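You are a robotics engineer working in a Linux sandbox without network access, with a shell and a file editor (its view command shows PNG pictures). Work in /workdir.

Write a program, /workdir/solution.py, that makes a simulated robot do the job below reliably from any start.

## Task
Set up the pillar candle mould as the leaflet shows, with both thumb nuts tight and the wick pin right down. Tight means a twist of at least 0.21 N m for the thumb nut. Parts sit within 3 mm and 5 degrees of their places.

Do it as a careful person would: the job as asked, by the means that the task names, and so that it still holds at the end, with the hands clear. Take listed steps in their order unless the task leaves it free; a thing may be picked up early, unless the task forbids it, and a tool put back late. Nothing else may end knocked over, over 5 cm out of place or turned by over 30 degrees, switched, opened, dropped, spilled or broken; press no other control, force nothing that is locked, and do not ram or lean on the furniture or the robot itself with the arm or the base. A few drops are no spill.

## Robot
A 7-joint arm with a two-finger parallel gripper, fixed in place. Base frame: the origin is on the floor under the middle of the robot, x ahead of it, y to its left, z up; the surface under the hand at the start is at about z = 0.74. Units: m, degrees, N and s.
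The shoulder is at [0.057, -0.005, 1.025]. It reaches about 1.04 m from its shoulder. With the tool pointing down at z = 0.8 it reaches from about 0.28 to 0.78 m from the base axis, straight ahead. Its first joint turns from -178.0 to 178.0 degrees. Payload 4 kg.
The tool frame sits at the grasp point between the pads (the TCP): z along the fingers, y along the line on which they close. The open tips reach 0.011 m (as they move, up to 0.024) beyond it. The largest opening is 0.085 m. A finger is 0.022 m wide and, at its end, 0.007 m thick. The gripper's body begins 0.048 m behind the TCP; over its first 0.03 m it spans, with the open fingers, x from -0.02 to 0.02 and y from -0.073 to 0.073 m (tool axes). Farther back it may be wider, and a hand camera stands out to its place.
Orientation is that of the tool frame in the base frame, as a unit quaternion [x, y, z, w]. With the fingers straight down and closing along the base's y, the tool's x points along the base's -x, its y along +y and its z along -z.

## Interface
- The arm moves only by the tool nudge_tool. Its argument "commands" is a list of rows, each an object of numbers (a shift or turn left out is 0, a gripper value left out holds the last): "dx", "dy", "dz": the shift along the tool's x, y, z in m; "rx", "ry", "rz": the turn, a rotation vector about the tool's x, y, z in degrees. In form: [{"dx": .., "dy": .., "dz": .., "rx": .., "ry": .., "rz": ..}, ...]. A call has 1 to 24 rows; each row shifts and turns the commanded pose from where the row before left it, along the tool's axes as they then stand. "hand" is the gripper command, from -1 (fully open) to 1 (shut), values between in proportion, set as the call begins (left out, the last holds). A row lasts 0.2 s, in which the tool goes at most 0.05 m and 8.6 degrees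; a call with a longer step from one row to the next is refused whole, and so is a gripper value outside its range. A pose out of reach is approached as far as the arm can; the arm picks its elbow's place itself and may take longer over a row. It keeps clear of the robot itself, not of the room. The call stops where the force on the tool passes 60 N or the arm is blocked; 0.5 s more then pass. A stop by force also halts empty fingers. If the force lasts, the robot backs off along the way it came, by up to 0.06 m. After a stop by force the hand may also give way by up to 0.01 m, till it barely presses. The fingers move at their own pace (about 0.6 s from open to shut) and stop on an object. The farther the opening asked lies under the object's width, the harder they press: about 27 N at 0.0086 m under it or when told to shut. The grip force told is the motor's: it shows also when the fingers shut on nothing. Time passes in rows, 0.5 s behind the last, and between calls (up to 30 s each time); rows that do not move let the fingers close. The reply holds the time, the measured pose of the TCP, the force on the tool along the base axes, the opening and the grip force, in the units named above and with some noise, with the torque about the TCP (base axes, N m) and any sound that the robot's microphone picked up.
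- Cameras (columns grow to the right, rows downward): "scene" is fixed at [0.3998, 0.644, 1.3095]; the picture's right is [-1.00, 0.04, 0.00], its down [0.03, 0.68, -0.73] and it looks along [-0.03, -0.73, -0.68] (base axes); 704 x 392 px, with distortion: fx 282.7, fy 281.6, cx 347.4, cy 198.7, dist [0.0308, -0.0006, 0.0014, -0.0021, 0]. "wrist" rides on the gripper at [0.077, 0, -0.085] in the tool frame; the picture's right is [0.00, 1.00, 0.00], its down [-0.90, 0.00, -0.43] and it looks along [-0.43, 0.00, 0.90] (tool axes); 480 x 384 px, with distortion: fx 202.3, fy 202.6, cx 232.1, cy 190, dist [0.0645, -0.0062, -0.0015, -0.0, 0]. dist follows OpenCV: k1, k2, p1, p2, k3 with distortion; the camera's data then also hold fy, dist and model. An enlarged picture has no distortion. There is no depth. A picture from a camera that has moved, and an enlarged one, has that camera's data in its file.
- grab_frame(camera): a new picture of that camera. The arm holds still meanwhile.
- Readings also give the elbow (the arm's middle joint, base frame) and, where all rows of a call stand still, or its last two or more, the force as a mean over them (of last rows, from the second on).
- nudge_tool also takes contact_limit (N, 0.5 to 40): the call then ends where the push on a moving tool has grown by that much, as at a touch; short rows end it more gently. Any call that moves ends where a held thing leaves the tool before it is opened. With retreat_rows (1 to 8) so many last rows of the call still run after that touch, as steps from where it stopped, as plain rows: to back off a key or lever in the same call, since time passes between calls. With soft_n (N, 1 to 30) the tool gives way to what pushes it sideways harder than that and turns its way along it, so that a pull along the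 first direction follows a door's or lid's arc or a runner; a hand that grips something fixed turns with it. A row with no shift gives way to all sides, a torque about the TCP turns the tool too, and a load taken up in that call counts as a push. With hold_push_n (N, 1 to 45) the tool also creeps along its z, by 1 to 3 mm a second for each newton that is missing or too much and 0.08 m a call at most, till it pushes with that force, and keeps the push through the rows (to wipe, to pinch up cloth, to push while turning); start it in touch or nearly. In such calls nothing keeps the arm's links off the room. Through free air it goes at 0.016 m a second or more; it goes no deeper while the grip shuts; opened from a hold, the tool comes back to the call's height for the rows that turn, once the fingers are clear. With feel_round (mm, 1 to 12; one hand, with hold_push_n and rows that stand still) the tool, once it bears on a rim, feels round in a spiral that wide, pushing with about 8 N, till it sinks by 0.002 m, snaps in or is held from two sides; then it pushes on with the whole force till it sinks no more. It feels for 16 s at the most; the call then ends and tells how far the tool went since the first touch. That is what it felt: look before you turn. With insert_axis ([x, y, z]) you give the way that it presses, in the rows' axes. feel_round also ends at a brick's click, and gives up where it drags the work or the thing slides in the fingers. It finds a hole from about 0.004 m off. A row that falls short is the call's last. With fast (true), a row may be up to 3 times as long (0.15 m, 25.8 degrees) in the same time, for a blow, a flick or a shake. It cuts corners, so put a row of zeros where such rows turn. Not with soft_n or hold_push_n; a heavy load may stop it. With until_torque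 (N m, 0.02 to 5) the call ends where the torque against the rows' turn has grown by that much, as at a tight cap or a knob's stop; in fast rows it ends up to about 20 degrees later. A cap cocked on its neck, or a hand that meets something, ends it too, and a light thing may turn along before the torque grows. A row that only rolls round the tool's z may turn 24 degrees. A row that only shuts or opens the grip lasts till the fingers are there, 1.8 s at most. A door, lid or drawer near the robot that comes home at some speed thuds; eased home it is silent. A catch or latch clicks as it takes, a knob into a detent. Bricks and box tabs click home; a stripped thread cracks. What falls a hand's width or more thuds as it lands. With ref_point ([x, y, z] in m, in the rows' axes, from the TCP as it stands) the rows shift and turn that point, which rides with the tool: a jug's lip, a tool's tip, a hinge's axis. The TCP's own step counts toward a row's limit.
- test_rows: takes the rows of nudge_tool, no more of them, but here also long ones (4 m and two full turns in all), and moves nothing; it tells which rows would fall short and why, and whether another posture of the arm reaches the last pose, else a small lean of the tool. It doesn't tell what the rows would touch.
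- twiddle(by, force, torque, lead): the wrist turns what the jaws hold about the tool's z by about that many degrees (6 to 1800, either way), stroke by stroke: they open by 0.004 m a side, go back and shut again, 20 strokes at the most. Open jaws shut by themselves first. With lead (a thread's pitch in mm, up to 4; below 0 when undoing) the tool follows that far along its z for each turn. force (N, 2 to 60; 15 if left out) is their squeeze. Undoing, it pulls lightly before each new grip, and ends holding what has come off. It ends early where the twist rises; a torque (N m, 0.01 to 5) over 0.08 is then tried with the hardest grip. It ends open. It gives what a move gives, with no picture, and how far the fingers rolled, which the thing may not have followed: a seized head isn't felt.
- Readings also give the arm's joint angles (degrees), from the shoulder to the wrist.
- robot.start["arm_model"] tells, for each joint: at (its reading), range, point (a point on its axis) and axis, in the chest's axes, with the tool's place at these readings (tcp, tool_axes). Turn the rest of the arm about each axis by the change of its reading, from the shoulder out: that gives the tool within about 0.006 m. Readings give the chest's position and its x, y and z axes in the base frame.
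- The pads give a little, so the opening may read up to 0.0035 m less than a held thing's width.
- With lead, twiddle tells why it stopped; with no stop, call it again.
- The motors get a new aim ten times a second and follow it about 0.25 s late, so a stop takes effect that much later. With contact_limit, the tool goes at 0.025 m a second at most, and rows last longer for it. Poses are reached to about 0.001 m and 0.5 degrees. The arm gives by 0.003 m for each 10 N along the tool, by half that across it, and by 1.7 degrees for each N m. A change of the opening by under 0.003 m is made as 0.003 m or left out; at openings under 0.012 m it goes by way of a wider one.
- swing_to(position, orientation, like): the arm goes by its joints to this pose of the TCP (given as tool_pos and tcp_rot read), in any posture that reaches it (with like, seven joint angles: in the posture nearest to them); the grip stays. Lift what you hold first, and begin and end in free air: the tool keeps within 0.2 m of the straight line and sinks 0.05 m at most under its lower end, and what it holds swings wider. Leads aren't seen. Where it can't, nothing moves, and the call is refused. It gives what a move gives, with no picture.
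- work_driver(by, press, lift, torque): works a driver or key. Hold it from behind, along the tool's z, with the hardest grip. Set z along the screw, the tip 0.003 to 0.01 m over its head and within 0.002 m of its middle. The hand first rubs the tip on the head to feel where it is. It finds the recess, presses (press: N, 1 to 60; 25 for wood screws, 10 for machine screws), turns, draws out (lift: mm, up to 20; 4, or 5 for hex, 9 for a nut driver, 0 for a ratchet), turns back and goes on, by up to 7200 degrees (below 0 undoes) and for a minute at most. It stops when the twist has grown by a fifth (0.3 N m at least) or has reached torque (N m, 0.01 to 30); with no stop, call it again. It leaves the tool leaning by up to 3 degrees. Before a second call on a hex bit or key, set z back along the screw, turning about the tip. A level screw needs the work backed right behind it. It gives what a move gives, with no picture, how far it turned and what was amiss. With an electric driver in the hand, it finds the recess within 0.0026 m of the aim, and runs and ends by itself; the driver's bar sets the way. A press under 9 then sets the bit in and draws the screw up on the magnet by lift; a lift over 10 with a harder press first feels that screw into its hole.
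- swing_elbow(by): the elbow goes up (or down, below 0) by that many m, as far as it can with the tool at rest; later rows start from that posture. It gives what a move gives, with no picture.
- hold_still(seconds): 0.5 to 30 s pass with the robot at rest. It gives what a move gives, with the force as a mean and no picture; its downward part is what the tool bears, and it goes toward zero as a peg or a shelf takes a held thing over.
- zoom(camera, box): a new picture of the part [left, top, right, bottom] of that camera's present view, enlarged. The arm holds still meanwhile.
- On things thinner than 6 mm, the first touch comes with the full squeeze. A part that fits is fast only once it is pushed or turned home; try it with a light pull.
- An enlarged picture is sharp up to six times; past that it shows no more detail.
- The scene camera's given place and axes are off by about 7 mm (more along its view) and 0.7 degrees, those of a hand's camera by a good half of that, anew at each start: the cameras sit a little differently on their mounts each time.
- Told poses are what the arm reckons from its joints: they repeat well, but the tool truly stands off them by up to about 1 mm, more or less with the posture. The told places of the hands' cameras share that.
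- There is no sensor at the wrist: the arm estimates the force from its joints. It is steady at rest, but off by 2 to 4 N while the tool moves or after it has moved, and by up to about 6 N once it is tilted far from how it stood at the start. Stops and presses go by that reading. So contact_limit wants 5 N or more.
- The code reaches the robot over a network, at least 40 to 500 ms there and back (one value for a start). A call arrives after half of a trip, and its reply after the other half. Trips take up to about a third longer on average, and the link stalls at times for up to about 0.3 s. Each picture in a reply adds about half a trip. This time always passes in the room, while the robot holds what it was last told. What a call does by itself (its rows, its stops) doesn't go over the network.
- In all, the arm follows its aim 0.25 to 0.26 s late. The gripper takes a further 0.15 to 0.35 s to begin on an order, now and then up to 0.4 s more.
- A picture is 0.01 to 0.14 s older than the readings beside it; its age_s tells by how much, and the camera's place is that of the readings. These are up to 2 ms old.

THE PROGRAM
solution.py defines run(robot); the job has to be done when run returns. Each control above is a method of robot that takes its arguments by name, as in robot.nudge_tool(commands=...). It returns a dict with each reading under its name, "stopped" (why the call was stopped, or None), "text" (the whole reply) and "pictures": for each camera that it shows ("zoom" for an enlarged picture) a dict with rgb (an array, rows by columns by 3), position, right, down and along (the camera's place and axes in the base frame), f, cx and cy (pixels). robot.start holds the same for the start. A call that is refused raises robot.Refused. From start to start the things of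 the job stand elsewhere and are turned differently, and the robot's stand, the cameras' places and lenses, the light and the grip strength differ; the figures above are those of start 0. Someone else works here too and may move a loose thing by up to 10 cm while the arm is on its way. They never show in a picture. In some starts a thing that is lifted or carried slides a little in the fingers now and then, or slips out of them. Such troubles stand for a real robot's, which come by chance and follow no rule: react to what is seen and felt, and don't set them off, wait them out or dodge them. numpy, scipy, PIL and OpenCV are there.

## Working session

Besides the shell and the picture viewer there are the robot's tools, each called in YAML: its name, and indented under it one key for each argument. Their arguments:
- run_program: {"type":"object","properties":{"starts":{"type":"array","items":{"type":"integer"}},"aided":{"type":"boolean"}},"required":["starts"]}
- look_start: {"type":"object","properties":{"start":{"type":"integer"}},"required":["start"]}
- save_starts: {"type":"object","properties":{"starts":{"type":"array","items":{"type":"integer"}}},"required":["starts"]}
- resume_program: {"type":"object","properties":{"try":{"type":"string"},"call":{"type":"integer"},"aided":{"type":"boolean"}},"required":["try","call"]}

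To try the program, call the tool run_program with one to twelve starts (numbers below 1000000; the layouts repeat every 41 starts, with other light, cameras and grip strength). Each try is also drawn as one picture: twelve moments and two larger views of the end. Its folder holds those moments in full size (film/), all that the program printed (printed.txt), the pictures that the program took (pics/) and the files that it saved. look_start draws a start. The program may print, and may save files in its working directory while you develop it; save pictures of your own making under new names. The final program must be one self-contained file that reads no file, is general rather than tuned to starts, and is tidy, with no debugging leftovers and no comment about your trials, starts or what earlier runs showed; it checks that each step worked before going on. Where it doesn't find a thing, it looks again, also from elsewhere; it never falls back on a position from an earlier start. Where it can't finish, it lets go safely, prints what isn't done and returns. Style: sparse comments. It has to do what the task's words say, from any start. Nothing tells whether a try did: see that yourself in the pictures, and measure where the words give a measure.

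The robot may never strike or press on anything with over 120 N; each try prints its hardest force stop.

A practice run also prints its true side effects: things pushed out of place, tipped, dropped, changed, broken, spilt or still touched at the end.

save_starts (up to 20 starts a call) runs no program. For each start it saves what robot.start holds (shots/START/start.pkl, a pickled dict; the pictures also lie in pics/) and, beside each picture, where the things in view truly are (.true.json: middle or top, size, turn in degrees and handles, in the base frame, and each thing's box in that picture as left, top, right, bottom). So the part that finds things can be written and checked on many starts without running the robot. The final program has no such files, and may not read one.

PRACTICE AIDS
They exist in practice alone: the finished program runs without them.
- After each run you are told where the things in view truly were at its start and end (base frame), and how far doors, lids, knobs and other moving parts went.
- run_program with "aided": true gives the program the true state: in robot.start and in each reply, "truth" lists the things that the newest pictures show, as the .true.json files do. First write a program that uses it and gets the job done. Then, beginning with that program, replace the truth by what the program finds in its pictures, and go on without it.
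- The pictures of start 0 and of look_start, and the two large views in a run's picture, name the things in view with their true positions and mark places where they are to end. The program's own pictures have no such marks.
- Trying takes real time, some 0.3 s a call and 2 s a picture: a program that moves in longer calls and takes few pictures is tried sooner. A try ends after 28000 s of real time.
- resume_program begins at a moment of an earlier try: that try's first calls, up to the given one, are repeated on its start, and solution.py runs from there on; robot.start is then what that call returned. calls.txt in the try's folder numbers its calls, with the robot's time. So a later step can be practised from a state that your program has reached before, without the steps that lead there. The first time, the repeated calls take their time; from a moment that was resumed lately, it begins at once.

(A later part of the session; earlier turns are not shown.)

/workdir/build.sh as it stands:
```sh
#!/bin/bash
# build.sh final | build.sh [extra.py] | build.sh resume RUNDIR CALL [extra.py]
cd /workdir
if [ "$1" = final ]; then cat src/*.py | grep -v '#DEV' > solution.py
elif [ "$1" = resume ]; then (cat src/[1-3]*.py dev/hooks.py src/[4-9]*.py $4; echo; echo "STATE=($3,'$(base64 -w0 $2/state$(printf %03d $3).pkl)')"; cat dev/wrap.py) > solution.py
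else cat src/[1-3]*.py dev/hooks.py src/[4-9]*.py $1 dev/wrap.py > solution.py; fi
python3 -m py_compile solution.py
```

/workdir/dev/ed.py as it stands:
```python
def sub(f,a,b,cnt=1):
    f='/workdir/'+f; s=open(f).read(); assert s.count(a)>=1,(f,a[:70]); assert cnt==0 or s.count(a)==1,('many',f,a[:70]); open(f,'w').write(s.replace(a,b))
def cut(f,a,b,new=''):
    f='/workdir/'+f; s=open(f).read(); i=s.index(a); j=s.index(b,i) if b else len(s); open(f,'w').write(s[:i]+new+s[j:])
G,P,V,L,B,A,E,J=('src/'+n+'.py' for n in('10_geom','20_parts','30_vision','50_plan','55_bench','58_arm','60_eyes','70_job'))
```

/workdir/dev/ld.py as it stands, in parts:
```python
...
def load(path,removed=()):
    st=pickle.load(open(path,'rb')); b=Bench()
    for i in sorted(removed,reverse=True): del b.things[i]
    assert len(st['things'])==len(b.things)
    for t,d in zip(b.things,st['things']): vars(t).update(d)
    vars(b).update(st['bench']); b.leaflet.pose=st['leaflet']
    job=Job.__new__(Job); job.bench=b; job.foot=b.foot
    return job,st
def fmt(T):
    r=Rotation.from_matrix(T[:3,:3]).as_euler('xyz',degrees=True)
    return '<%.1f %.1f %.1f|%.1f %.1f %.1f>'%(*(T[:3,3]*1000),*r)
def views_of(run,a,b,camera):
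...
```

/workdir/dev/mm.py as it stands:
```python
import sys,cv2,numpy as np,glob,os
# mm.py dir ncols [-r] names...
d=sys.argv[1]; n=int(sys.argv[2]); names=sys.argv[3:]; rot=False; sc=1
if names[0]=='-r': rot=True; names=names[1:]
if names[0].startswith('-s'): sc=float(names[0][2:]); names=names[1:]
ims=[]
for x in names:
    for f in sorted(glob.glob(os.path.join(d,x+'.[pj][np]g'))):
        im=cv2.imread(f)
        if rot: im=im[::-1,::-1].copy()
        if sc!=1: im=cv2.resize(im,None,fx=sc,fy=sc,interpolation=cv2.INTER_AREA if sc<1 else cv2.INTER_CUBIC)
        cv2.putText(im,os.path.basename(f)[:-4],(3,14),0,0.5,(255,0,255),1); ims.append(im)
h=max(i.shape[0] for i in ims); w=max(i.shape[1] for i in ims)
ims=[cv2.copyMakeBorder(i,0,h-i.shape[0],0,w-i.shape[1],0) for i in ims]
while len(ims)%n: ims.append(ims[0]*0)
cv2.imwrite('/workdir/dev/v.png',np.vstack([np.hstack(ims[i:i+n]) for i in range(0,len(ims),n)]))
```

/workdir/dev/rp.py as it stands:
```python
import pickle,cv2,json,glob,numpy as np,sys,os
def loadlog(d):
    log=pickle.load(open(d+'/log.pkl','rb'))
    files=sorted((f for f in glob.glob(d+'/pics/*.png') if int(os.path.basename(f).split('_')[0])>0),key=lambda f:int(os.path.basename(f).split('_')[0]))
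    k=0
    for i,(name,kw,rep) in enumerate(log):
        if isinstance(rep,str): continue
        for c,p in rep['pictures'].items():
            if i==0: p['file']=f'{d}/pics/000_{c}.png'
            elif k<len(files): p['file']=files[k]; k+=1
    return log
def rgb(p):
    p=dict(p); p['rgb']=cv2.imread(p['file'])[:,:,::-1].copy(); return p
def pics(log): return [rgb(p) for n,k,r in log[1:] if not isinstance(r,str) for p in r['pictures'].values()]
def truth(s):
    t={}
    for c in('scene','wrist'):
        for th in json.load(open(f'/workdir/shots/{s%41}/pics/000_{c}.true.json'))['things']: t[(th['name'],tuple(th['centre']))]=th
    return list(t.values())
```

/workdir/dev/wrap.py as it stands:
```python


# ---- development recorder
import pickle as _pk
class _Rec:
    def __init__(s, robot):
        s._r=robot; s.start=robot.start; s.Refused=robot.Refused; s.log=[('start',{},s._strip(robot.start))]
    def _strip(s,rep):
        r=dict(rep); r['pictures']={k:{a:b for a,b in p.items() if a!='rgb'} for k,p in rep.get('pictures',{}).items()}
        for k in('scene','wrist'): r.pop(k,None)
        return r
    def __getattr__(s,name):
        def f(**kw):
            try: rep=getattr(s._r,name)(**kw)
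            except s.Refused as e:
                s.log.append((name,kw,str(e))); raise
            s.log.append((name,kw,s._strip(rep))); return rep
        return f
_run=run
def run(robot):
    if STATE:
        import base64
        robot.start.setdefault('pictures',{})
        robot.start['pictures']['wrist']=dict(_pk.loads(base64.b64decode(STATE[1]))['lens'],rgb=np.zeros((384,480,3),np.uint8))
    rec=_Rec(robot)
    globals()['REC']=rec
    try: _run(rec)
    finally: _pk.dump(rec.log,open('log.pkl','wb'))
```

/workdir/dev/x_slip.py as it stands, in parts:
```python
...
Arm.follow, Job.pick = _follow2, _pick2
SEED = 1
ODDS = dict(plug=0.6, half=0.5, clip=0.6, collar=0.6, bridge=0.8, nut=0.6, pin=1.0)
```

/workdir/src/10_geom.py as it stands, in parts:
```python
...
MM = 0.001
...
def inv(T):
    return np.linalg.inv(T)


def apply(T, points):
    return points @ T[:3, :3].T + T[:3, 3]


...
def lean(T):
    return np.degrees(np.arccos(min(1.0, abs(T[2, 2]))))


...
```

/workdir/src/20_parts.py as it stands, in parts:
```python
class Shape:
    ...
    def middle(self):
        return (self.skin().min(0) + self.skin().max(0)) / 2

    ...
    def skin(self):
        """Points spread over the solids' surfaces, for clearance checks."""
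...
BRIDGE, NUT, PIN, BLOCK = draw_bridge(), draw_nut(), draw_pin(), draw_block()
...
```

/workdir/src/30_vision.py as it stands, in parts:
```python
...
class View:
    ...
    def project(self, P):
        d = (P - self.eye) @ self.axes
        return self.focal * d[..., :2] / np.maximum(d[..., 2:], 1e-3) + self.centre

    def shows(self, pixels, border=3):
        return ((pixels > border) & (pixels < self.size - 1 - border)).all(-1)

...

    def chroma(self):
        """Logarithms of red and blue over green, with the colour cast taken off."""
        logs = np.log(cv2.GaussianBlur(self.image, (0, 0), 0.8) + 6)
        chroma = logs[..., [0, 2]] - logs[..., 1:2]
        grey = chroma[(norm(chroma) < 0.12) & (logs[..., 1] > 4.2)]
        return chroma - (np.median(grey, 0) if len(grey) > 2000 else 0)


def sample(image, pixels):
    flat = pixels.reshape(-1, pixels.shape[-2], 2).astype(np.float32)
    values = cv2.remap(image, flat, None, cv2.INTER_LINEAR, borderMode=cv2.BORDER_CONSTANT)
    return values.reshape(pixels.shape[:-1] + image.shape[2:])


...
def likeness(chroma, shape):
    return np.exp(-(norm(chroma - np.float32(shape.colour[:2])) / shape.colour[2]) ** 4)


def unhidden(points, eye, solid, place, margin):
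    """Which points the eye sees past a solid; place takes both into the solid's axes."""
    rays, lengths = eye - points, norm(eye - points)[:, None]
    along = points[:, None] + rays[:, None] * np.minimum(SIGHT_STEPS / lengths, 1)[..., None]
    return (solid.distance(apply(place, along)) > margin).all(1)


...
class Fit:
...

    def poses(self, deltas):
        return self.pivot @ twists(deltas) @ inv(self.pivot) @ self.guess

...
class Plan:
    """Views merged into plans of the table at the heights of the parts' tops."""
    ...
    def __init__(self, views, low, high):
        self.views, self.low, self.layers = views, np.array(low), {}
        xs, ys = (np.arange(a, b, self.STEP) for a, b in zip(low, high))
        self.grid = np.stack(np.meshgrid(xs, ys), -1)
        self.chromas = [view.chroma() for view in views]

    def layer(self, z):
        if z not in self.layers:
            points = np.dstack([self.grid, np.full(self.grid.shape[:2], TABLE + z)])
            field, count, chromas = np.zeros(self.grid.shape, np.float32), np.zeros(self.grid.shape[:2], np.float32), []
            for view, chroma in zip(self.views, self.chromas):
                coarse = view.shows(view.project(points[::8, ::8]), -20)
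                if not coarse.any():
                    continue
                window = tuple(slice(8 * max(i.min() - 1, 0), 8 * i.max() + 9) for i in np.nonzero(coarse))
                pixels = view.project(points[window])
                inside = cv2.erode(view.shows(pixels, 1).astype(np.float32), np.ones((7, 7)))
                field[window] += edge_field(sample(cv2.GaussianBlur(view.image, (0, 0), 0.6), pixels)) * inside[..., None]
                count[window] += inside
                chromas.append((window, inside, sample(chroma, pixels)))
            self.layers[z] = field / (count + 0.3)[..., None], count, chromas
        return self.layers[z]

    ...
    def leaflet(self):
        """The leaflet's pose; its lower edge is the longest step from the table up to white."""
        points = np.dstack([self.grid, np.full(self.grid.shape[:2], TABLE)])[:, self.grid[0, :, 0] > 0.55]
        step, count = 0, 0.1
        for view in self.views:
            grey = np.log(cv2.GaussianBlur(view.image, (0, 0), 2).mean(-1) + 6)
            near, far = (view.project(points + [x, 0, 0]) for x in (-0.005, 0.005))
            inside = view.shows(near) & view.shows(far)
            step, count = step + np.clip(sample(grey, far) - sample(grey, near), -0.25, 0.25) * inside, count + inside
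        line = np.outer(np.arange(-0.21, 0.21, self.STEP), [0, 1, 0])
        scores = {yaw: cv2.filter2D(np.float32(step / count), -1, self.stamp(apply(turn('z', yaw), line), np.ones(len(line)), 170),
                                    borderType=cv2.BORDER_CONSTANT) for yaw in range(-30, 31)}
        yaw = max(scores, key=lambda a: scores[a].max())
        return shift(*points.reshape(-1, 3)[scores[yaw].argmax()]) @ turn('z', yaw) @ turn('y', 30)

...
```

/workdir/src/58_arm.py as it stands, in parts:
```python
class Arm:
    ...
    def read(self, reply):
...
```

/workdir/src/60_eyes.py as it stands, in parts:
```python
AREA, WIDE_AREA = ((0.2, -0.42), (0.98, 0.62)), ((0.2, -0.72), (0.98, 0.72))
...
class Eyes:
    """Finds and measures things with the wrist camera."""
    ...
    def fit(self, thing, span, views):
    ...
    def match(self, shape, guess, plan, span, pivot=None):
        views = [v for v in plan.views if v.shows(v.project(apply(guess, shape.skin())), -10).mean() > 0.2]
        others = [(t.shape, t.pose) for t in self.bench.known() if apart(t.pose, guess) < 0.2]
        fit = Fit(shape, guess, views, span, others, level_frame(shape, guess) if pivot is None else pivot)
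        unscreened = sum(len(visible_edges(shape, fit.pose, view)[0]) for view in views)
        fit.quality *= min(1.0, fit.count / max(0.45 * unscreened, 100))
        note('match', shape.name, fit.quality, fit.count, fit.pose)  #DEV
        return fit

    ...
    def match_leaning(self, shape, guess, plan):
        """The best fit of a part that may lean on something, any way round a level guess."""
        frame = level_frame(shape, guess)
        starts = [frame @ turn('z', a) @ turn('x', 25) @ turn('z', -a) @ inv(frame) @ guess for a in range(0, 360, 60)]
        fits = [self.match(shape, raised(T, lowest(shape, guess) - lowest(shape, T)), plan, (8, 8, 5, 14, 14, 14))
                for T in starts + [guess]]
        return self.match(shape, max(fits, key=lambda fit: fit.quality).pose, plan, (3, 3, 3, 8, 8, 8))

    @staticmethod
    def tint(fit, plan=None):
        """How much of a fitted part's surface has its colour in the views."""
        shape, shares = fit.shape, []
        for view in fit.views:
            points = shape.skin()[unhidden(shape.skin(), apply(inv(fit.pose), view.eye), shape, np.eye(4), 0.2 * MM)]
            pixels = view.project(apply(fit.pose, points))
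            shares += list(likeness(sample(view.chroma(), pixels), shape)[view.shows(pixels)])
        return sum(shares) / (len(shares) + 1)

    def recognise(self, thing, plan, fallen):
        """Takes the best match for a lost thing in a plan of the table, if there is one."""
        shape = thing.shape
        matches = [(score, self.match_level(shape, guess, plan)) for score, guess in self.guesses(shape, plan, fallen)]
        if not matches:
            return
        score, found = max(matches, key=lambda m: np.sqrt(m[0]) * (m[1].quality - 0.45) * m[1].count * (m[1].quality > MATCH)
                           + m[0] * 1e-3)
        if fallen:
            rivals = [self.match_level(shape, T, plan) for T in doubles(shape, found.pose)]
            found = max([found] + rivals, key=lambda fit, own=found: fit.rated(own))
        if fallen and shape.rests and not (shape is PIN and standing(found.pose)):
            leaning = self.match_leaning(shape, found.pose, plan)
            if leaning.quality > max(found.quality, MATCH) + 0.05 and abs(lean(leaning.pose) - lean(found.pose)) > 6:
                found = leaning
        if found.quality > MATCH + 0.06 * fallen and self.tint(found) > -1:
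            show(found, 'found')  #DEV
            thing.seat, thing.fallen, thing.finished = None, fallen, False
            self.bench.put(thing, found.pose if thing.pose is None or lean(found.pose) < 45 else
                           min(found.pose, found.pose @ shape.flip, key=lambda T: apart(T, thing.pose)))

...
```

```bash
cd /workdir && sleep 200; cat dev/fall.txt | sed 's/  */ /g' | cut -c1-110
```

```text
58
019_start10 229 collar q0.84 n1228 err [-0.5 0.2 0.5] tilt 0/0 yaw 0/-127.0 tint 0.58 17s
019_start13 088 half q0.78 n953 err [ 0.2 -0.8 0.3] tilt 89/90 yaw -1/0.0 tint 0.99 27s
019_start13 263 bridge q0.87 n2088 err [-0.1 0.3 0. ] tilt 0/0 yaw 121/-58.0 tint 0.82 44s
019_start6 030 plug q0.81 n433 err [0.4 0.3 0. ] tilt 0/0 yaw 0/-34.0 tint 0.59 8s
020_start12 064 half q0.76 n1067 err [0.2 0.7 0. ] tilt 0/0 yaw -44/-45.0 tint 1.00 29s
020_start12 139 clip q0.77 n758 err [ 0.2 -0.3 0.2] tilt 89/90 yaw -104/-14.0 tint 0.34 31s
020_start12 248 collar q0.75 n1205 err [-0.1 0.7 0.5] tilt 0/0 yaw 0/-122.0 tint 0.52 12s
020_start12 314 nut FALSE q0.68 n940 tint 0.81 7s
020_start12 338 nut FALSE q0.87 n705 tint 0.83 10s
020_start12 397 nut FALSE q0.84 n1084 tint 0.72 7s
020_start12 438 nut NOT FOUND (not in view) 4s
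020_start14 065 half q0.86 n595 err [ 0.3 -0.1 0. ] tilt 89/90 yaw 97/97.0 tint 1.00 23s
020_start14 172 clip q0.83 n731 err [-0.4 -0. 0.4] tilt 90/90 yaw 9/10.0 tint 0.61 32s
020_start14 259 collar q0.80 n1144 err [-0.2 0.1 0.5] tilt 0/0 yaw 0/101.0 tint 0.64 12s
020_start14 298 bridge q0.83 n1820 err [-0.1 -0.2 0. ] tilt 0/0 yaw 84/-95.0 tint 0.83 47s
020_start14 343 nut NOT FOUND (truth [0.221, 0.077, 0.054] tilt 0) 3s
020_start15 030 plug q0.91 n471 err [-0.4 1.1 0. ] tilt 0/0 yaw 0/-103.0 tint 0.50 9s
020_start15 081 half q0.82 n1086 err [0.1 2. 2.9] tilt 105/106 yaw -6/-5.0 BAD tint 0.97 38s
020_start15 215 clip q0.89 n533 err [0.5 0.6 0.2] tilt 89/90 yaw -101/-102.0 tint 0.58 34s
020_start15 247 clip q0.81 n450 err [-0.6 0.8 0. ] tilt 0/0 yaw -69/-68.0 tint 0.36 25s
020_start15 296 clip q0.72 n719 err [-0.9 0.7 -0.3] tilt 90/90 yaw -93/-20.0 tint 0.53 32s
020_start15 348 clip q0.81 n604 err [-1. 0.8 0. ] tilt 0/0 yaw -60/-61.0 tint 0.47 27s
020_start15 423 bridge q0.86 n1928 err [0.1 0.9 0. ] tilt 0/0 yaw 86/-93.0 tint 0.80 59s
020_start15 469 nut q0.74 n1040 err [1.2 1.1 0.5] tilt 0/0 yaw 0/-88.0 tint 0.76 14s
020_start15 517 nut q0.86 n544 err [1. 1.5 1.6] tilt 7/0 yaw -1/177.0 tint 0.84 9s
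020_start15 589 pin q0.84 n748 err [0.3 0.2 0.5] tilt 1/3 yaw 32/-60.0 tint 0.73 7s
020_start8 084 plug q0.91 n450 err [0.1 0.1 0. ] tilt 0/0 yaw 0/-128.0 tint 0.55 9s
020_start8 230 clip q0.89 n487 err [ 0.5 -0. 0. ] tilt 0/0 yaw 178/177.0 tint 0.21 25s
020_start8 255 clip q0.81 n610 err [ 0.3 -0.1 0. ] tilt 0/0 yaw 173/174.0 tint 0.20 25s
021_start16 116 clip q0.83 n620 err [ 0. -0.8 0. ] tilt 0/0 yaw -105/-106.0 tint 0.35 26s
021_start16 172 clip q0.92 n433 err [ 0.6 -0.4 0.3] tilt 90/90 yaw 45/46.0 tint 0.28 24s
021_start16 285 bridge q0.82 n1231 err [ 0. -0.1 -0.6] tilt 89/90 yaw 78/-102.0 tint 0.92 47s
021_start18 117 clip q0.79 n645 err [-1.3 0.2 0. ] tilt 90/90 yaw 43/5.0 tint 0.32 27s
021_start18 201 clip q0.84 n598 err [0. 0.4 0.1] tilt 70/70 yaw -114/-88.0 tint 0.59 33s
021_start18 273 clip q0.79 n640 err [-1.3 0.6 0. ] tilt 0/0 yaw -117/-119.0 tint 0.44 27s
021_start18 354 bridge q0.77 n1662 err [-2.1 -0.4 0. ] tilt 89/90 yaw -80/-81.0 tint 0.87 47s
021_start8 162 clip q0.80 n482 err [-0.5 0.1 -0.1] tilt 90/90 yaw 69/159.0 tint 0.29 29s
021_start8 224 clip q0.82 n601 err [ 0.2 -0.2 -0. ] tilt 0/0 yaw -86/-87.0 tint 0.21 25s
022_start16 117 clip q0.86 n814 err [-0.4 0.5 0.2] tilt 89/90 yaw -116/-117.0 tint 0.28 30s
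022_start16 178 clip q0.88 n596 err [ 0.7 0.6 -0. ] tilt 0/0 yaw -81/-82.0 tint 0.29 28s
022_start16 276 bridge q0.88 n1982 err [-0.3 -0.1 -0. ] tilt 0/0 yaw 89/-91.0 tint 0.85 47s
022_start16 320 nut q0.69 n1105 err [-0.2 -0.2 0.5] tilt 180/180 yaw 180/87.0 tint 0.45 13s
022_start16 342 nut q0.78 n1045 err [-0.2 -0.7 0.5] tilt 0/180 yaw 0/85.0 tint 0.75 14s
022_start18 118 clip q0.83 n602 err [-0.9 -0.4 0. ] tilt 0/0 yaw -86/-86.0 tint 0.39 25s
022_start18 166 clip q0.79 n657 err [-1.3 -0.1 1.3] tilt 89/90 yaw -30/-30.0 tint 0.39 35s
022_start18 298 bridge q0.86 n1698 err [-0.4 0. -0. ] tilt 0/0 yaw 90/-89.0 tint 0.82 48s
022_start18 342 nut q0.79 n1088 err [-0.9 0.7 0.5] tilt 0/0 yaw 0/161.0 tint 0.80 8s
022_start18 399 nut NOT FOUND (truth [0.523, -0.404, 0.754] tilt 90) 3s
022_start19 116 clip q0.69 n694 err [-0.6 0.6 2.1] tilt 20/21 yaw -94/-95.0 tint 0.56 30s
022_start19 140 clip q0.82 n671 err [0.3 0.9 0.2] tilt 90/90 yaw 168/168.0 tint 0.07 30s
022_start19 169 clip q0.88 n912 err [-0.6 0. 0.3] tilt 90/90 yaw 168/168.0 tint 0.28 34s
022_start8 163 clip q0.91 n548 err [ 0. -0.1 0.4] tilt 90/90 yaw -75/-75.0 tint 0.08 24s
022_start8 215 clip q0.81 n639 err [ 0.1 0.1 -0. ] tilt 0/0 yaw -141/-141.0 tint 0.15 24s
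022_start8 243 clip q0.91 n521 err [-0.1 -0.4 0.6] tilt 89/90 yaw 107/107.0 tint 0.11 24s
022_start8 425 bridge q0.86 n2030 err [-0.2 0.1 0. ] tilt 0/0 yaw 109/-71.0 tint 0.84 42s
022_start8 469 nut FALSE q0.81 n1124 tint 0.84 11s
022_start8 533 nut q0.77 n1029 err [ 0.4 -0.1 0.5] tilt 0/0 yaw 0/50.0 tint 0.44 7s
022_start8 627 pin q0.83 n568 err [ 0.4 -0.5 0.4] tilt 2/3 yaw 33/-50.0 tint 0.64 6s
```

```bash
cd /workdir && cat > dev/t_y.py <<'E'
exec(open('/workdir/dev/ld.py').read())
import warnings; warnings.simplefilter('ignore')
def note(*a):
    if a[2]>0.45: print('  ',*[fmt(v) if isinstance(v,np.ndarray) else round(float(v),2) if isinstance(v,float) else v for v in a])
def show(fit,tag): print('FOUND',round(fit.quality,2),fit.count,fmt(fit.pose),apply(fit.pose,fit.shape.middle()).round(4),'tint',round(Eyes.tint(fit),2))
run='runs/023_start18'; log=loadlog(run)
print([ (i+399) for i,(n,k,r) in enumerate(log) if n=='zoom'][:70])
for a,b,c in ((403,410,(0.43,-0.07)),(427,453,None),(465,472,(0.52,-0.40)),(473,499,None)):
    job,st=load('runs/022_start18/state399.pkl'); e=Eyes.__new__(Eyes); e.bench=job.bench
    views=views_of(run,a-399,b-399,st['camera']); t=next(t for t in job.bench.things if t.lost)
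    print(a,b,len(views)); t0=time.time()
    e.recognise(t,Plan(views,*((np.array(c)-0.22,np.array(c)+0.22) if c else WIDE_AREA)),True); print(time.time()-t0)
E
timeout 500 python3 dev/t_y.py 2>&1 | cut -c1-330 | tail -70
```

```text
[401, 403, 404, 406, 407, 409, 410, 412, 415, 417, 419, 420, 422, 423, 425, 426, 428, 429, 431, 432, 434, 435, 437, 438, 440, 441, 443, 444, 446, 447, 449, 450, 452, 453, 455, 459, 461, 463, 465, 466, 468, 469, 471, 472, 474, 475, 477, 478, 480, 481, 483, 484, 486, 487, 489, 490, 492, 493, 495, 496, 498, 499, 501, 505, 507, 511,
403 410 6
2.9587976932525635
427 453 18
   match nut 0.5 661 <520.1 -404.9 740.0|0.0 0.0 0.0>
   match nut 0.68 632 <523.1 -394.8 755.5|105.1 90.0 0.0>
   match nut 0.47 868 <519.5 -406.9 757.0|180.0 0.0 180.0>
   match nut 0.63 579 <517.3 -415.9 755.8|-75.0 90.0 0.0>
   match nut 0.7 616 <523.1 -394.6 756.7|89.5 70.0 -15.7>
   match nut 0.69 624 <523.1 -394.6 756.7|-89.8 60.3 165.0>
   match nut 0.74 600 <523.1 -394.7 756.8|-82.3 81.7 172.2>
   match nut 0.71 581 <523.1 -394.7 756.7|84.5 77.4 -20.9>
   match nut 0.51 621 <523.4 -393.6 757.5|152.8 84.7 46.5>
   match nut 0.74 568 <523.1 -394.7 756.8|-82.7 81.7 171.9>
FOUND 0.68 632 <523.1 -394.8 755.5|105.1 90.0 0.0> [ 0.5208 -0.403   0.7555] tint 0.74
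18.280858278274536
465 472 6
   match nut 0.6 916 <524.3 -395.0 754.7|104.6 90.0 0.0>
   match nut 0.56 908 <518.7 -416.2 754.9|-74.9 90.0 0.0>
   match nut 0.61 922 <524.4 -394.7 756.3|91.2 61.0 -13.4>
   match nut 0.58 936 <524.7 -393.7 757.5|127.9 79.0 22.8>
   match nut 0.6 946 <524.7 -393.7 757.4|-130.8 79.5 124.6>
   match nut 0.62 920 <524.4 -394.7 756.5|-91.2 62.0 164.5>
   match nut 0.59 924 <524.4 -394.6 756.8|111.3 87.1 7.1>
   match nut 0.61 920 <524.4 -395.0 756.0|-88.7 62.0 166.5>
FOUND 0.6 916 <524.3 -395.0 754.7|104.6 90.0 0.0> [ 0.5222 -0.4032  0.7547] tint 0.7
7.859182357788086
473 499 18
   match nut 0.46 668 <520.5 -404.6 740.0|0.0 0.0 0.0>
   match nut 0.68 636 <522.8 -395.7 753.3|104.9 90.0 0.0>
   match nut 0.59 592 <517.1 -416.9 752.4|-74.8 90.0 0.0>
   match nut 0.72 623 <522.9 -395.9 751.5|90.4 70.5 -15.2>
   match nut 0.73 631 <522.9 -395.9 751.6|-90.1 59.4 164.3>
   match nut 0.75 612 <522.9 -396.1 751.4|-85.9 73.0 168.3>
   match nut 0.74 612 <522.9 -396.1 751.4|84.8 76.1 -20.7>
   match nut 0.71 626 <523.0 -395.8 751.6|-95.1 87.4 159.2>
   match nut 0.76 587 <522.9 -396.0 751.3|-87.9 72.3 166.4>
FOUND 0.68 636 <522.8 -395.7 753.3|104.9 90.0 0.0> [ 0.5206 -0.4039  0.7533] tint 0.76
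17.658971309661865
```

```bash
cd /workdir && python3 - <<'E'
exec(open('dev/ed.py').read())
sub(E," and self.tint(found) > -1:",":")
cut(E,"    @staticmethod\n    def tint","    def recognise(self","")
sub(V,'''    def poses(self, deltas):''','''    def tint(self):
        """How much of the fitted part's surface has its colour in the views."""
        shape, shares = self.shape, []
        for view in self.views:
            points = shape.skin()[unhidden(shape.skin(), apply(inv(self.pose), view.eye), shape, np.eye(4), 0.2 * MM)]
            pixels = view.project(apply(self.pose, points))
            shares += list(likeness(sample(view.chroma, pixels), shape)[view.shows(pixels)])
        return sum(shares) / (len(shares) + 1)

    def poses(self, deltas):''')
sub(V,"    def chroma(self):","    @functools.cached_property\n    def chroma(self):")
sub(V,"        self.chromas = [view.chroma() for view in views]\n","")
sub(V,"            for view, chroma in zip(self.views, self.chromas):","            for view in self.views:")
sub(V,"sample(chroma, pixels)))","sample(view.chroma, pixels)))")
sub(E,'''        note('match', shape.name''','''        if shape is NUT and lean(guess) > 45:
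            # On its side a nut has few edges to show, so its colour counts too.
            fit.quality *= min(1.12, 3 * fit.tint())
        note('match', shape.name''')
E
sed -i 's/Eyes.tint(fit)/fit.tint()/' dev/t_y.py; python3 --version; timeout 300 python3 dev/t_y.py 2>&1 | grep -v "match" | cut -c1-150 | tail -12; ./build.sh resume runs/022_start16 331
```

```text
Python 3.13.15
[401, 403, 404, 406, 407, 409, 410, 412, 415, 417, 419, 420, 422, 423, 425, 426, 428, 429, 431, 432, 434, 435, 437, 438, 440, 441, 443, 444, 446, 447,
403 410 6
2.988541841506958
427 453 18
FOUND 0.76 632 <523.1 -394.8 755.5|105.1 90.0 0.0> [ 0.5208 -0.403   0.7555] tint 0.74
18.300306797027588
465 472 6
FOUND 0.68 916 <524.3 -395.0 754.7|104.6 90.0 0.0> [ 0.5222 -0.4032  0.7547] tint 0.7
8.06797194480896
473 499 18
FOUND 0.76 636 <522.8 -395.7 753.3|104.9 90.0 0.0> [ 0.5206 -0.4039  0.7533] tint 0.76
17.910345315933228
```

resume_program:
  try: "022_start16"
  call: 331
  aided: true

```text
start 16: the program ran to its end; ended at 1244 s after 128 calls; force stops 0; side effects: none; picture: runs/024_start16/film.png
truly, at the start (base frame, m): mould foot middle [0.593, 0.121, 0.81], turned -13.0 degrees; mould plug middle [0.401, 0.05, 0.751], turned 65.0 degrees; mould half middle [0.72, -0.037, 0.78], turned 10.0 degrees; mould clip middle [0.62, -0.046, 0.77], turned -92.0 degrees; mould half middle [0.728, 0.238, 0.78], turned -164.0 degrees; mould clip middle [0.666, -0.013, 0.77], turned -107.0 degrees; pouring collar middle [0.59, 0.247, 0.75], turned -7.0 degrees; mould bridge middle [0.467, 0.092, 0.751], turned -96.0 degrees; wick pin middle [0.58, -0.165, 0.81], turned -115.0 degrees; thumb nut middle [0.411, -0.057, 0.748], turned 129.0 degrees; thumb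 nut middle [0.577, -0.011, 0.748], turned 27.0 degrees; pin block middle [0.58, -0.167, 0.76], turned -115.0 degrees
truly, at the end (base frame, m): mould foot middle [0.593, 0.121, 0.81], turned -13.0 degrees; mould plug middle [0.593, 0.121, 0.767], turned 170.0 degrees; mould half middle [0.606, 0.118, 0.8], turned -13.0 degrees; mould clip middle [0.601, 0.161, 0.786], turned -12.0 degrees; mould half middle [0.579, 0.124, 0.8], turned 167.0 degrees; mould clip middle [0.584, 0.082, 0.786], turned 168.0 degrees; pouring collar middle [0.593, 0.121, 0.843], turned 71.0 degrees; mould bridge middle [0.593, 0.121, 0.865], turned -12.0 degrees; wick pin middle [0.593, 0.121, 0.831], turned 152.0 degrees; thumb nut middle [0.534, 0.134, 0.874], turned -9.0 degrees; thumb nut middle [0.652, 0.108, 0.875], turned -26.0 degrees; leaflet middle [0.902, 0.09, 0.873], turned -96.0 degrees; pin block middle [0.579, -0.167, 0.76], turned -115.0 degrees
The mould is set up.
```

```bash
cd /workdir && cp -r src bak/src_h && sed -i 's/^SEED = 1/SEED = 2/; s/^ODDS = .*/ODDS = dict(plug=0.5, half=0.6, clip=0.35, collar=0.6, bridge=0.5, nut=0.3, pin=1.0)/' dev/x_slip.py && ./build.sh dev/x_slip.py
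```

```text
(no output)
```

run_program:
  starts: [19,12,14,7]
  aided: true

```text
start 19: the program ran to its end; ended at 1778 s after 780 calls; force stops 0; side effects: none; picture: runs/025_start19/film.png
truly, at the start (base frame, m): mould foot middle [0.636, 0.066, 0.81], turned 172.0 degrees; mould plug middle [0.48, 0.19, 0.751], turned -173.0 degrees; mould half middle [0.363, 0.215, 0.78], turned 23.0 degrees; mould clip middle [0.576, -0.027, 0.77], turned -59.0 degrees; mould half middle [0.549, 0.24, 0.78], turned 0.0 degrees; mould clip middle [0.625, -0.035, 0.77], turned -99.0 degrees; pouring collar middle [0.393, 0.326, 0.75], turned 9.0 degrees; mould bridge middle [0.432, 0.003, 0.751], turned -110.0 degrees; wick pin middle [0.682, -0.053, 0.81], turned -81.0 degrees; thumb nut middle [0.475, 0.127, 0.748], turned -78.0 degrees; thumb nut middle [0.509, -0.095, 0.748], turned 148.0 degrees; brown wax layer middle [0.65, -0.45, 0.748], turned -90.0 degrees; pin block middle [0.683, -0.054, 0.76], turned -81.0 degrees; cream wax layer middle [0.735, -0.45, 0.746], turned -90.0 degrees
truly, at the end (base frame, m): mould foot middle [0.636, 0.066, 0.81], turned 172.0 degrees; mould plug middle [0.637, 0.066, 0.767], turned -121.0 degrees; mould half middle [0.65, 0.064, 0.8], turned -8.0 degrees; mould half middle [0.623, 0.068, 0.8], turned 172.0 degrees; mould clip middle [0.642, 0.106, 0.786], turned -8.0 degrees; pouring collar middle [0.637, 0.066, 0.843], turned 75.0 degrees; mould bridge middle [0.636, 0.066, 0.865], turned 172.0 degrees; wick pin middle [0.636, 0.066, 0.831], turned -2.0 degrees; thumb nut middle [0.577, 0.074, 0.874], turned 128.0 degrees; thumb nut middle [0.696, 0.058, 0.875], turned 107.0 degrees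; pin block middle [0.682, -0.054, 0.76], turned -81.0 degrees; leaflet middle [0.863, 0.132, 0.873], turned -86.0 degrees
Trying again: injected slip of the half.
Trying again: the half is not where it was.
Trying again: injected slip of the collar.
Trying again: the collar is not where it was.
Trying again: the collar is not where it was.
Trying again: the collar is not where it was.
Trying again: the collar is not where it was.
Trying again: the bridge is not where it was.
Trying again: injected slip of the pin.
The mould is set up.

start 12: the program ran to its end; ended at 1366 s after 691 calls; force stops 0; side effects: pm half1 was dropped, not set down; picture: runs/025_start12/film.png
truly, at the start (base frame, m): mould foot middle [0.598, 0.196, 0.81], turned -101.0 degrees; mould plug middle [0.459, -0.019, 0.751], turned 155.0 degrees; mould half middle [0.449, 0.353, 0.78], turned 122.0 degrees; mould clip middle [0.65, 0.029, 0.77], turned -66.0 degrees; mould half middle [0.595, 0.363, 0.78], turned -46.0 degrees; mould clip middle [0.692, 0.071, 0.77], turned -89.0 degrees; pouring collar middle [0.723, 0.16, 0.75], turned -120.0 degrees; mould bridge middle [0.495, 0.173, 0.751], turned -86.0 degrees; wick pin middle [0.73, -0.018, 0.81], turned -116.0 degrees; thumb nut middle [0.549, 0.053, 0.748], turned -107.0 degrees; thumb nut middle [0.584, -0.087, 0.748], turned -18.0 degrees
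truly, at the end (base frame, m): mould foot middle [0.598, 0.196, 0.81], turned -101.0 degrees; mould half middle [0.595, 0.183, 0.8], turned -100.0 degrees; mould clip middle [0.558, 0.204, 0.786], turned 79.0 degrees; mould half middle [0.6, 0.211, 0.8], turned 80.0 degrees; mould clip middle [0.638, 0.19, 0.786], turned -100.0 degrees; pouring collar middle [0.598, 0.197, 0.843], turned -75.0 degrees; mould bridge middle [0.598, 0.196, 0.865], turned -101.0 degrees; wick pin middle [0.73, -0.018, 0.81], turned -116.0 degrees; thumb nut middle [0.55, 0.054, 0.748], turned -107.0 degrees; thumb nut middle [0.556, -0.068, 0.748], turned -20.0 degrees; pin block middle [0.73, -0.02, 0.76], turned -116.0 degrees; brown wax layer middle [0.7, -0.4, 0.748], turned -90.0 degrees; leaflet middle [0.935, 0.129, 0.873], turned -77.0 degrees
Trying again: injected slip of the half.
Trying again: the half slipped out of the fingers.
Trying again: the arm was stopped on its way: stopped in row 22: the held thing left the tool; the commanded pose is now the measured one.
Trying again: the half slipped out of the fingers.
Trying again: the half slipped out of the fingers.
Trying again: the half is not where it was.
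Trying again: injected slip of the collar.
Trying again: the collar is not where it was.
Trying again: the collar is not where it was.
Trying again: the collar is not where it was.
Trying again: the collar is not where it was.
Trying again: the robot refused a move: it found no way there; nothing moved.
Trying again: the robot refused a move: it found no way there; nothing moved.
Trying again: the robot refused a move: it found no way there; nothing moved.
Trying again: the robot refused a move: it found no way there; nothing moved.
Trying again: the robot refused a move: it found no way there; nothing moved.
Trying again: the robot refused a move: it found no way there; nothing moved.
Stopped: the robot refused a move: it found no way there; nothing moved. Not done: nut, nut, pin.

start 14: the program ran to its end; ended at 1132 s after 474 calls; force stops 0; side effects: none; picture: runs/025_start14/film.png
truly, at the start (base frame, m): mould foot middle [0.47, 0.188, 0.81], turned -88.0 degrees; mould plug middle [0.347, 0.328, 0.751], turned 0.0 degrees; mould half middle [0.613, 0.096, 0.78], turned 18.0 degrees; mould clip middle [0.546, 0.009, 0.77], turned -100.0 degrees; mould half middle [0.618, 0.201, 0.78], turned -117.0 degrees; mould clip middle [0.486, 0.016, 0.77], turned -69.0 degrees; pouring collar middle [0.53, 0.343, 0.75], turned 86.0 degrees; mould bridge middle [0.374, 0.148, 0.751], turned -95.0 degrees; wick pin middle [0.5, -0.11, 0.81], turned -122.0 degrees; thumb nut middle [0.314, 0.137, 0.748], turned -39.0 degrees; thumb nut middle [0.439, 0.047, 0.748], turned 63.0 degrees; pin block middle [0.5, -0.112, 0.76], turned -122.0 degrees; leaflet middle [0.803, 0.091, 0.873], turned -97.0 degrees
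truly, at the end (base frame, m): mould foot middle [0.47, 0.187, 0.81], turned -88.0 degrees; mould plug middle [0.47, 0.187, 0.767], turned -45.0 degrees; mould half middle [0.471, 0.173, 0.8], turned -88.0 degrees; mould clip middle [0.51, 0.188, 0.786], turned -87.0 degrees; mould half middle [0.47, 0.201, 0.8], turned 92.0 degrees; mould clip middle [0.43, 0.185, 0.786], turned 91.0 degrees; pouring collar middle [0.471, 0.188, 0.843], turned -23.0 degrees; mould bridge middle [0.469, 0.187, 0.865], turned -88.0 degrees; wick pin middle [0.47, 0.187, 0.831], turned -157.0 degrees; thumb nut middle [0.468, 0.247, 0.874], turned -61.0 degrees; thumb nut middle [0.471, 0.128, 0.875], turned 179.0 degrees; leaflet middle [0.803, 0.091, 0.873], turned -97.0 degrees; pin block middle [0.499, -0.112, 0.76], turned -122.0 degrees
Trying again: injected slip of the half.
Trying again: the half is not where it was.
Trying again: the half is not where it was.
Trying again: the half is not where it was.
Trying again: the fingers missed the half.
Trying again: the collar is not where it was.
Trying again: injected slip of the collar.
Trying again: injected slip of the pin.
The mould is set up.

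start 7: the program ran to its end; ended at 1213 s after 570 calls; force stops 0; side effects: none; picture: runs/025_start7/film.png
truly, at the start (base frame, m): mould foot middle [0.603, 0.142, 0.81], turned 4.0 degrees; mould plug middle [0.457, 0.249, 0.751], turned -72.0 degrees; mould half middle [0.582, 0.308, 0.78], turned 58.0 degrees; mould clip middle [0.542, -0.026, 0.77], turned -109.0 degrees; mould half middle [0.7, 0.302, 0.78], turned 46.0 degrees; mould clip middle [0.587, -0.001, 0.77], turned -80.0 degrees; pouring collar middle [0.443, 0.367, 0.75], turned 160.0 degrees; mould bridge middle [0.405, 0.126, 0.751], turned -82.0 degrees; wick pin middle [0.543, -0.133, 0.81], turned -52.0 degrees; thumb nut middle [0.37, 0.009, 0.748], turned 7.0 degrees; thumb nut middle [0.468, 0.091, 0.748], turned -78.0 degrees
truly, at the end (base frame, m): 
Trying again: injected slip of the half.
Trying again: the half is not where it was.
Trying again: injected slip of the collar.
Trying again: the collar is not where it was.
Trying again: the collar is not where it was.
Trying again: the collar is not where it was.
Trying again: the collar is not where it was.
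Trying again: the collar is not where it was.
Trying again: the collar is not where it was.
Stopped: the collar is not where it was. Not done: collar, nut, nut, pin, bridge.
```

```bash
cd /workdir && f() { grep -v " match \|checkpoint" runs/$1/notes.txt | awk -v a=$2 -v b=$3 '{n=substr($1,2)+0; if(n>=a&&n<=b)print}' | sed 's/foot_top.*//; s/-0\.0\b/0/g; s/0\.0\b/0/g' | cut -c1-125; }; grep -n "INJECTED" runs/025_start*/notes.txt | cut -c1-110; n=$(grep "INJECTED collar" runs/025_start7/notes.txt | cut -d' ' -f1 | tr -d '#'); f 025_start7 $n $((n+70)) | head -50
```

```text
runs/025_start12/notes.txt:79:#67 INJECTED half <593.9 287.0 898.0|0.0 -0.1 -73.8>
runs/025_start12/notes.txt:467:#413 INJECTED collar <619.3 190.5 898.0|0.0 0.0 -33.4>
runs/025_start14/notes.txt:81:#67 INJECTED half <536.7 180.9 898.1|0.1 -0.1 150.4>
runs/025_start14/notes.txt:328:#289 INJECTED collar <478.6 222.8 898.0|0.0 -0.0 25.2>
runs/025_start14/notes.txt:457:#429 INJECTED pin <499.0 -112.9 879.2|-0.7 2.1 58.6>
runs/025_start19/notes.txt:76:#65 INJECTED half <585.9 152.7 898.0|-0.0 0.0 -5.1>
runs/025_start19/notes.txt:263:#249 INJECTED collar <491.1 221.2 898.1|0.1 -0.1 -25.8>
runs/025_start19/notes.txt:744:#734 INJECTED pin <681.0 -54.0 879.2|-1.2 0.5 9.0>
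runs/025_start7/notes.txt:74:#65 INJECTED half <631.9 191.9 898.1|-0.1 0.0 18.2>
runs/025_start7/notes.txt:272:#277 INJECTED collar <514.5 267.9 898.0|0.0 -0.1 29.5>
#277 INJECTED collar <514.5 267.9 898.0|0 -0.1 29.5>
#277 SETBACK injected slip of the collar
#279 o111 see collar q0.04 n314 d <0.2 5.5 0|0 0 0> 
#279 o112 freer collar q0.04 n305 d <-2.1 4.9 0|0 0 0> 
#288 o113 found collar q0.68 n1273 d <-0.5 0 -2.2|3.2 -3.2 1.1> 
#290 o114 see collar q0.50 n398 d <0 -1.7 0|0 0 3.9> 
#290 o115 freer collar q0.52 n396 d <-0.3 -0.9 -2.0|0 0 1.5> 
#290 o116 freer collar q0.42 n396 d <-0.4 -0.5 -3.3|13.3 3.4 0.9> 
#290 plan collar inf
#290 plan collar 6.29
#293 o117 see collar q0.42 n395 d <3.8 1.2 0|0 0 -0.9> 
#293 o118 freer collar q0.40 n397 d <3.8 1.3 0|0 0 -0.5> 
#293 o119 freer collar q0.38 n386 d <-2.9 0.4 -4.0|2.9 -8.6 1.6> 
#293 o120 own collar q0.40 n396 d <3.8 1.3 0|0 0 -0.9> 
#293 o121 rival collar q0.30 n335 d <0 -1.8 -0.4|0 0 2.6> 
#293 SETBACK the collar is not where it was
#295 o122 see collar q0.38 n412 d <-2.7 -0.7 0|0 0 0.6> 
#295 o123 freer collar q0.38 n411 d <-2.9 -0.2 -1.2|0 0 -1.6> 
#295 o124 freer collar q0.41 n408 d <-3.5 0.7 -3.3|2.5 -1.2 -1.4> 
#304 o125 found collar q0.73 n2060 d <0 0 -0.2|1.4 0.6 -1.6> 
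#306 o126 see collar q0.35 n409 d <-0.7 0.5 0|0 0 0.1> 
#306 o127 freer collar q0.40 n408 d <0.2 -0.1 -1.9|0 0 0.7> 
#306 o128 freer collar q0.43 n399 d <0.7 -1.3 -3.3|-4.6 -2.6 -0.5> 
#333 o129 found collar q0.64 n1176 d <-0.2 -1.2 0|0 0 0> 
#335 o130 see collar q0.49 n406 d <0.6 1.6 0|0 0 0> 
#335 o131 freer collar q0.55 n406 d <0.7 1.5 -1.2|0 0 0> 
#335 o132 freer collar q0.53 n378 d <1.3 -0.6 -7.9|-9.1 -2.2 0.2> 
#335 plan collar inf
#335 plan collar inf
#335 plan collar 5.82
#338 o133 see collar q0.43 n311 d <-0.1 -0.6 0|0 0 0> 
#338 o134 freer collar q0.45 n311 d <0.2 0 -1.8|0 0 0> 
#338 o135 freer collar q0.55 n396 d <-0.9 0.7 -0.8|8.0 -4.0 -0.3> 
#340 o136 see collar q0.42 n334 d <1.0 -2.0 0|0 0 0> 
#340 o137 freer collar q0.42 n331 d <1.0 -1.3 -2.4|0 0 0.1> 
#340 o138 freer collar q0.52 n395 d <0.2 -0.5 -4.7|9.7 1.3 0.2> 
#340 o139 own collar q0.43 n727 d <0.2 -0.2 -3.3|0 0 -2.3> 
#340 o140 rival collar q0.36 n650 d <-1.1 -1.1 0|0 0 -3.1> 
#340 SETBACK the collar is not where it was
#342 o141 see collar q0.33 n407 d <0 -0.5 0|0 0 3.6> 
#342 o142 freer collar q0.37 n407 d <-0.2 -0.7 -1.6|0 0 0.3> 
#342 o143 freer collar q0.45 n397 d <1.7 -0.7 -3.5|-1.4 -5.4 0.9> 
```

```bash
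cd /workdir && cat > dev/nn.sh <<'E'
#!/bin/bash
# nn.sh RUN a b : notes without matches
grep -v " match \|checkpoint" /workdir/runs/$1/notes.txt | awk -v a=$2 -v b=$3 '{n=substr($1,2)+0; if(n>=a&&n<=b)print}' | sed 's/foot_top.*//; s/-0\.0\b/0/g; s/\b0\.0\b/0/g' | cut -c1-125
E
chmod +x dev/nn.sh; python3 dev/mm.py runs/025_start7 3 -s0.85 o114 o117 o126 o130 o135 o138; cp dev/v.png dev/v1.png; dev/nn.sh 025_start19 249 330 | head -24
```

```text
#249 INJECTED collar <491.1 221.2 898.1|0.1 -0.1 -25.8>
#249 SETBACK injected slip of the collar
#251 o104 see collar q0.04 n314 d <-0.7 5.0 0|0 0 0> 
#251 o105 freer collar q0.04 n314 d <-4.0 5.8 0.3|0 0 0> 
#260 o106 found collar q0.67 n1396 d <0 -0.2 -0.9|0.2 -0.8 2.1> 
#262 o107 see collar q0.40 n418 d <1.7 -2.8 0|0 0 -3.4> 
#262 o108 freer collar q0.37 n418 d <-0.3 -4.5 -3.0|0 0 -0.7> 
#262 o109 freer collar q0.39 n396 d <-0.8 -0.7 -4.8|17.7 -3.4 2.6> 
#289 o110 found collar q0.65 n1149 d <0 0.1 -0.1|0.7 -1.4 1.6> 
#291 o111 see collar q0.54 n399 d <1.2 -2.5 0|0 0 -0.7> 
#291 o112 freer collar q0.54 n398 d <1.2 -2.3 -0.6|0 0 0.6> 
#291 plan collar inf
#291 plan collar 5.62
#294 o113 see collar q0.44 n374 d <-1.2 -0.7 0|0 0 -2.2> 
#294 o114 freer collar q0.57 n372 d <-1.4 -0.5 -2.1|0 0 -3.6> 
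#296 o115 see collar q0.30 n349 d <-0.7 -1.5 0|0 0 -0.1> 
#296 o116 freer collar q0.40 n347 d <-0.9 -1.0 -2.0|0 0 0.2> 
#296 o117 freer collar q0.46 n391 d <-0.7 0.2 -3.6|0.3 3.4 0> 
#296 o118 own collar q0.38 n731 d <-0.1 -0.2 -1.3|0 0 0.6> 
#296 o119 rival collar q0.35 n650 d <0.7 -0.3 -0.4|0 0 -4.3> 
#296 SETBACK the collar is not where it was
#298 o120 see collar q0.52 n401 d <1.3 0.7 0|0 0 1.5> 
#298 o121 freer collar q0.42 n404 d <-0.3 0.2 -3.5|0 0 -2.0> 
#307 o122 found collar q0.70 n1874 d <0.2 0.2 1.0|-0.7 -4.3 1.3> 
```

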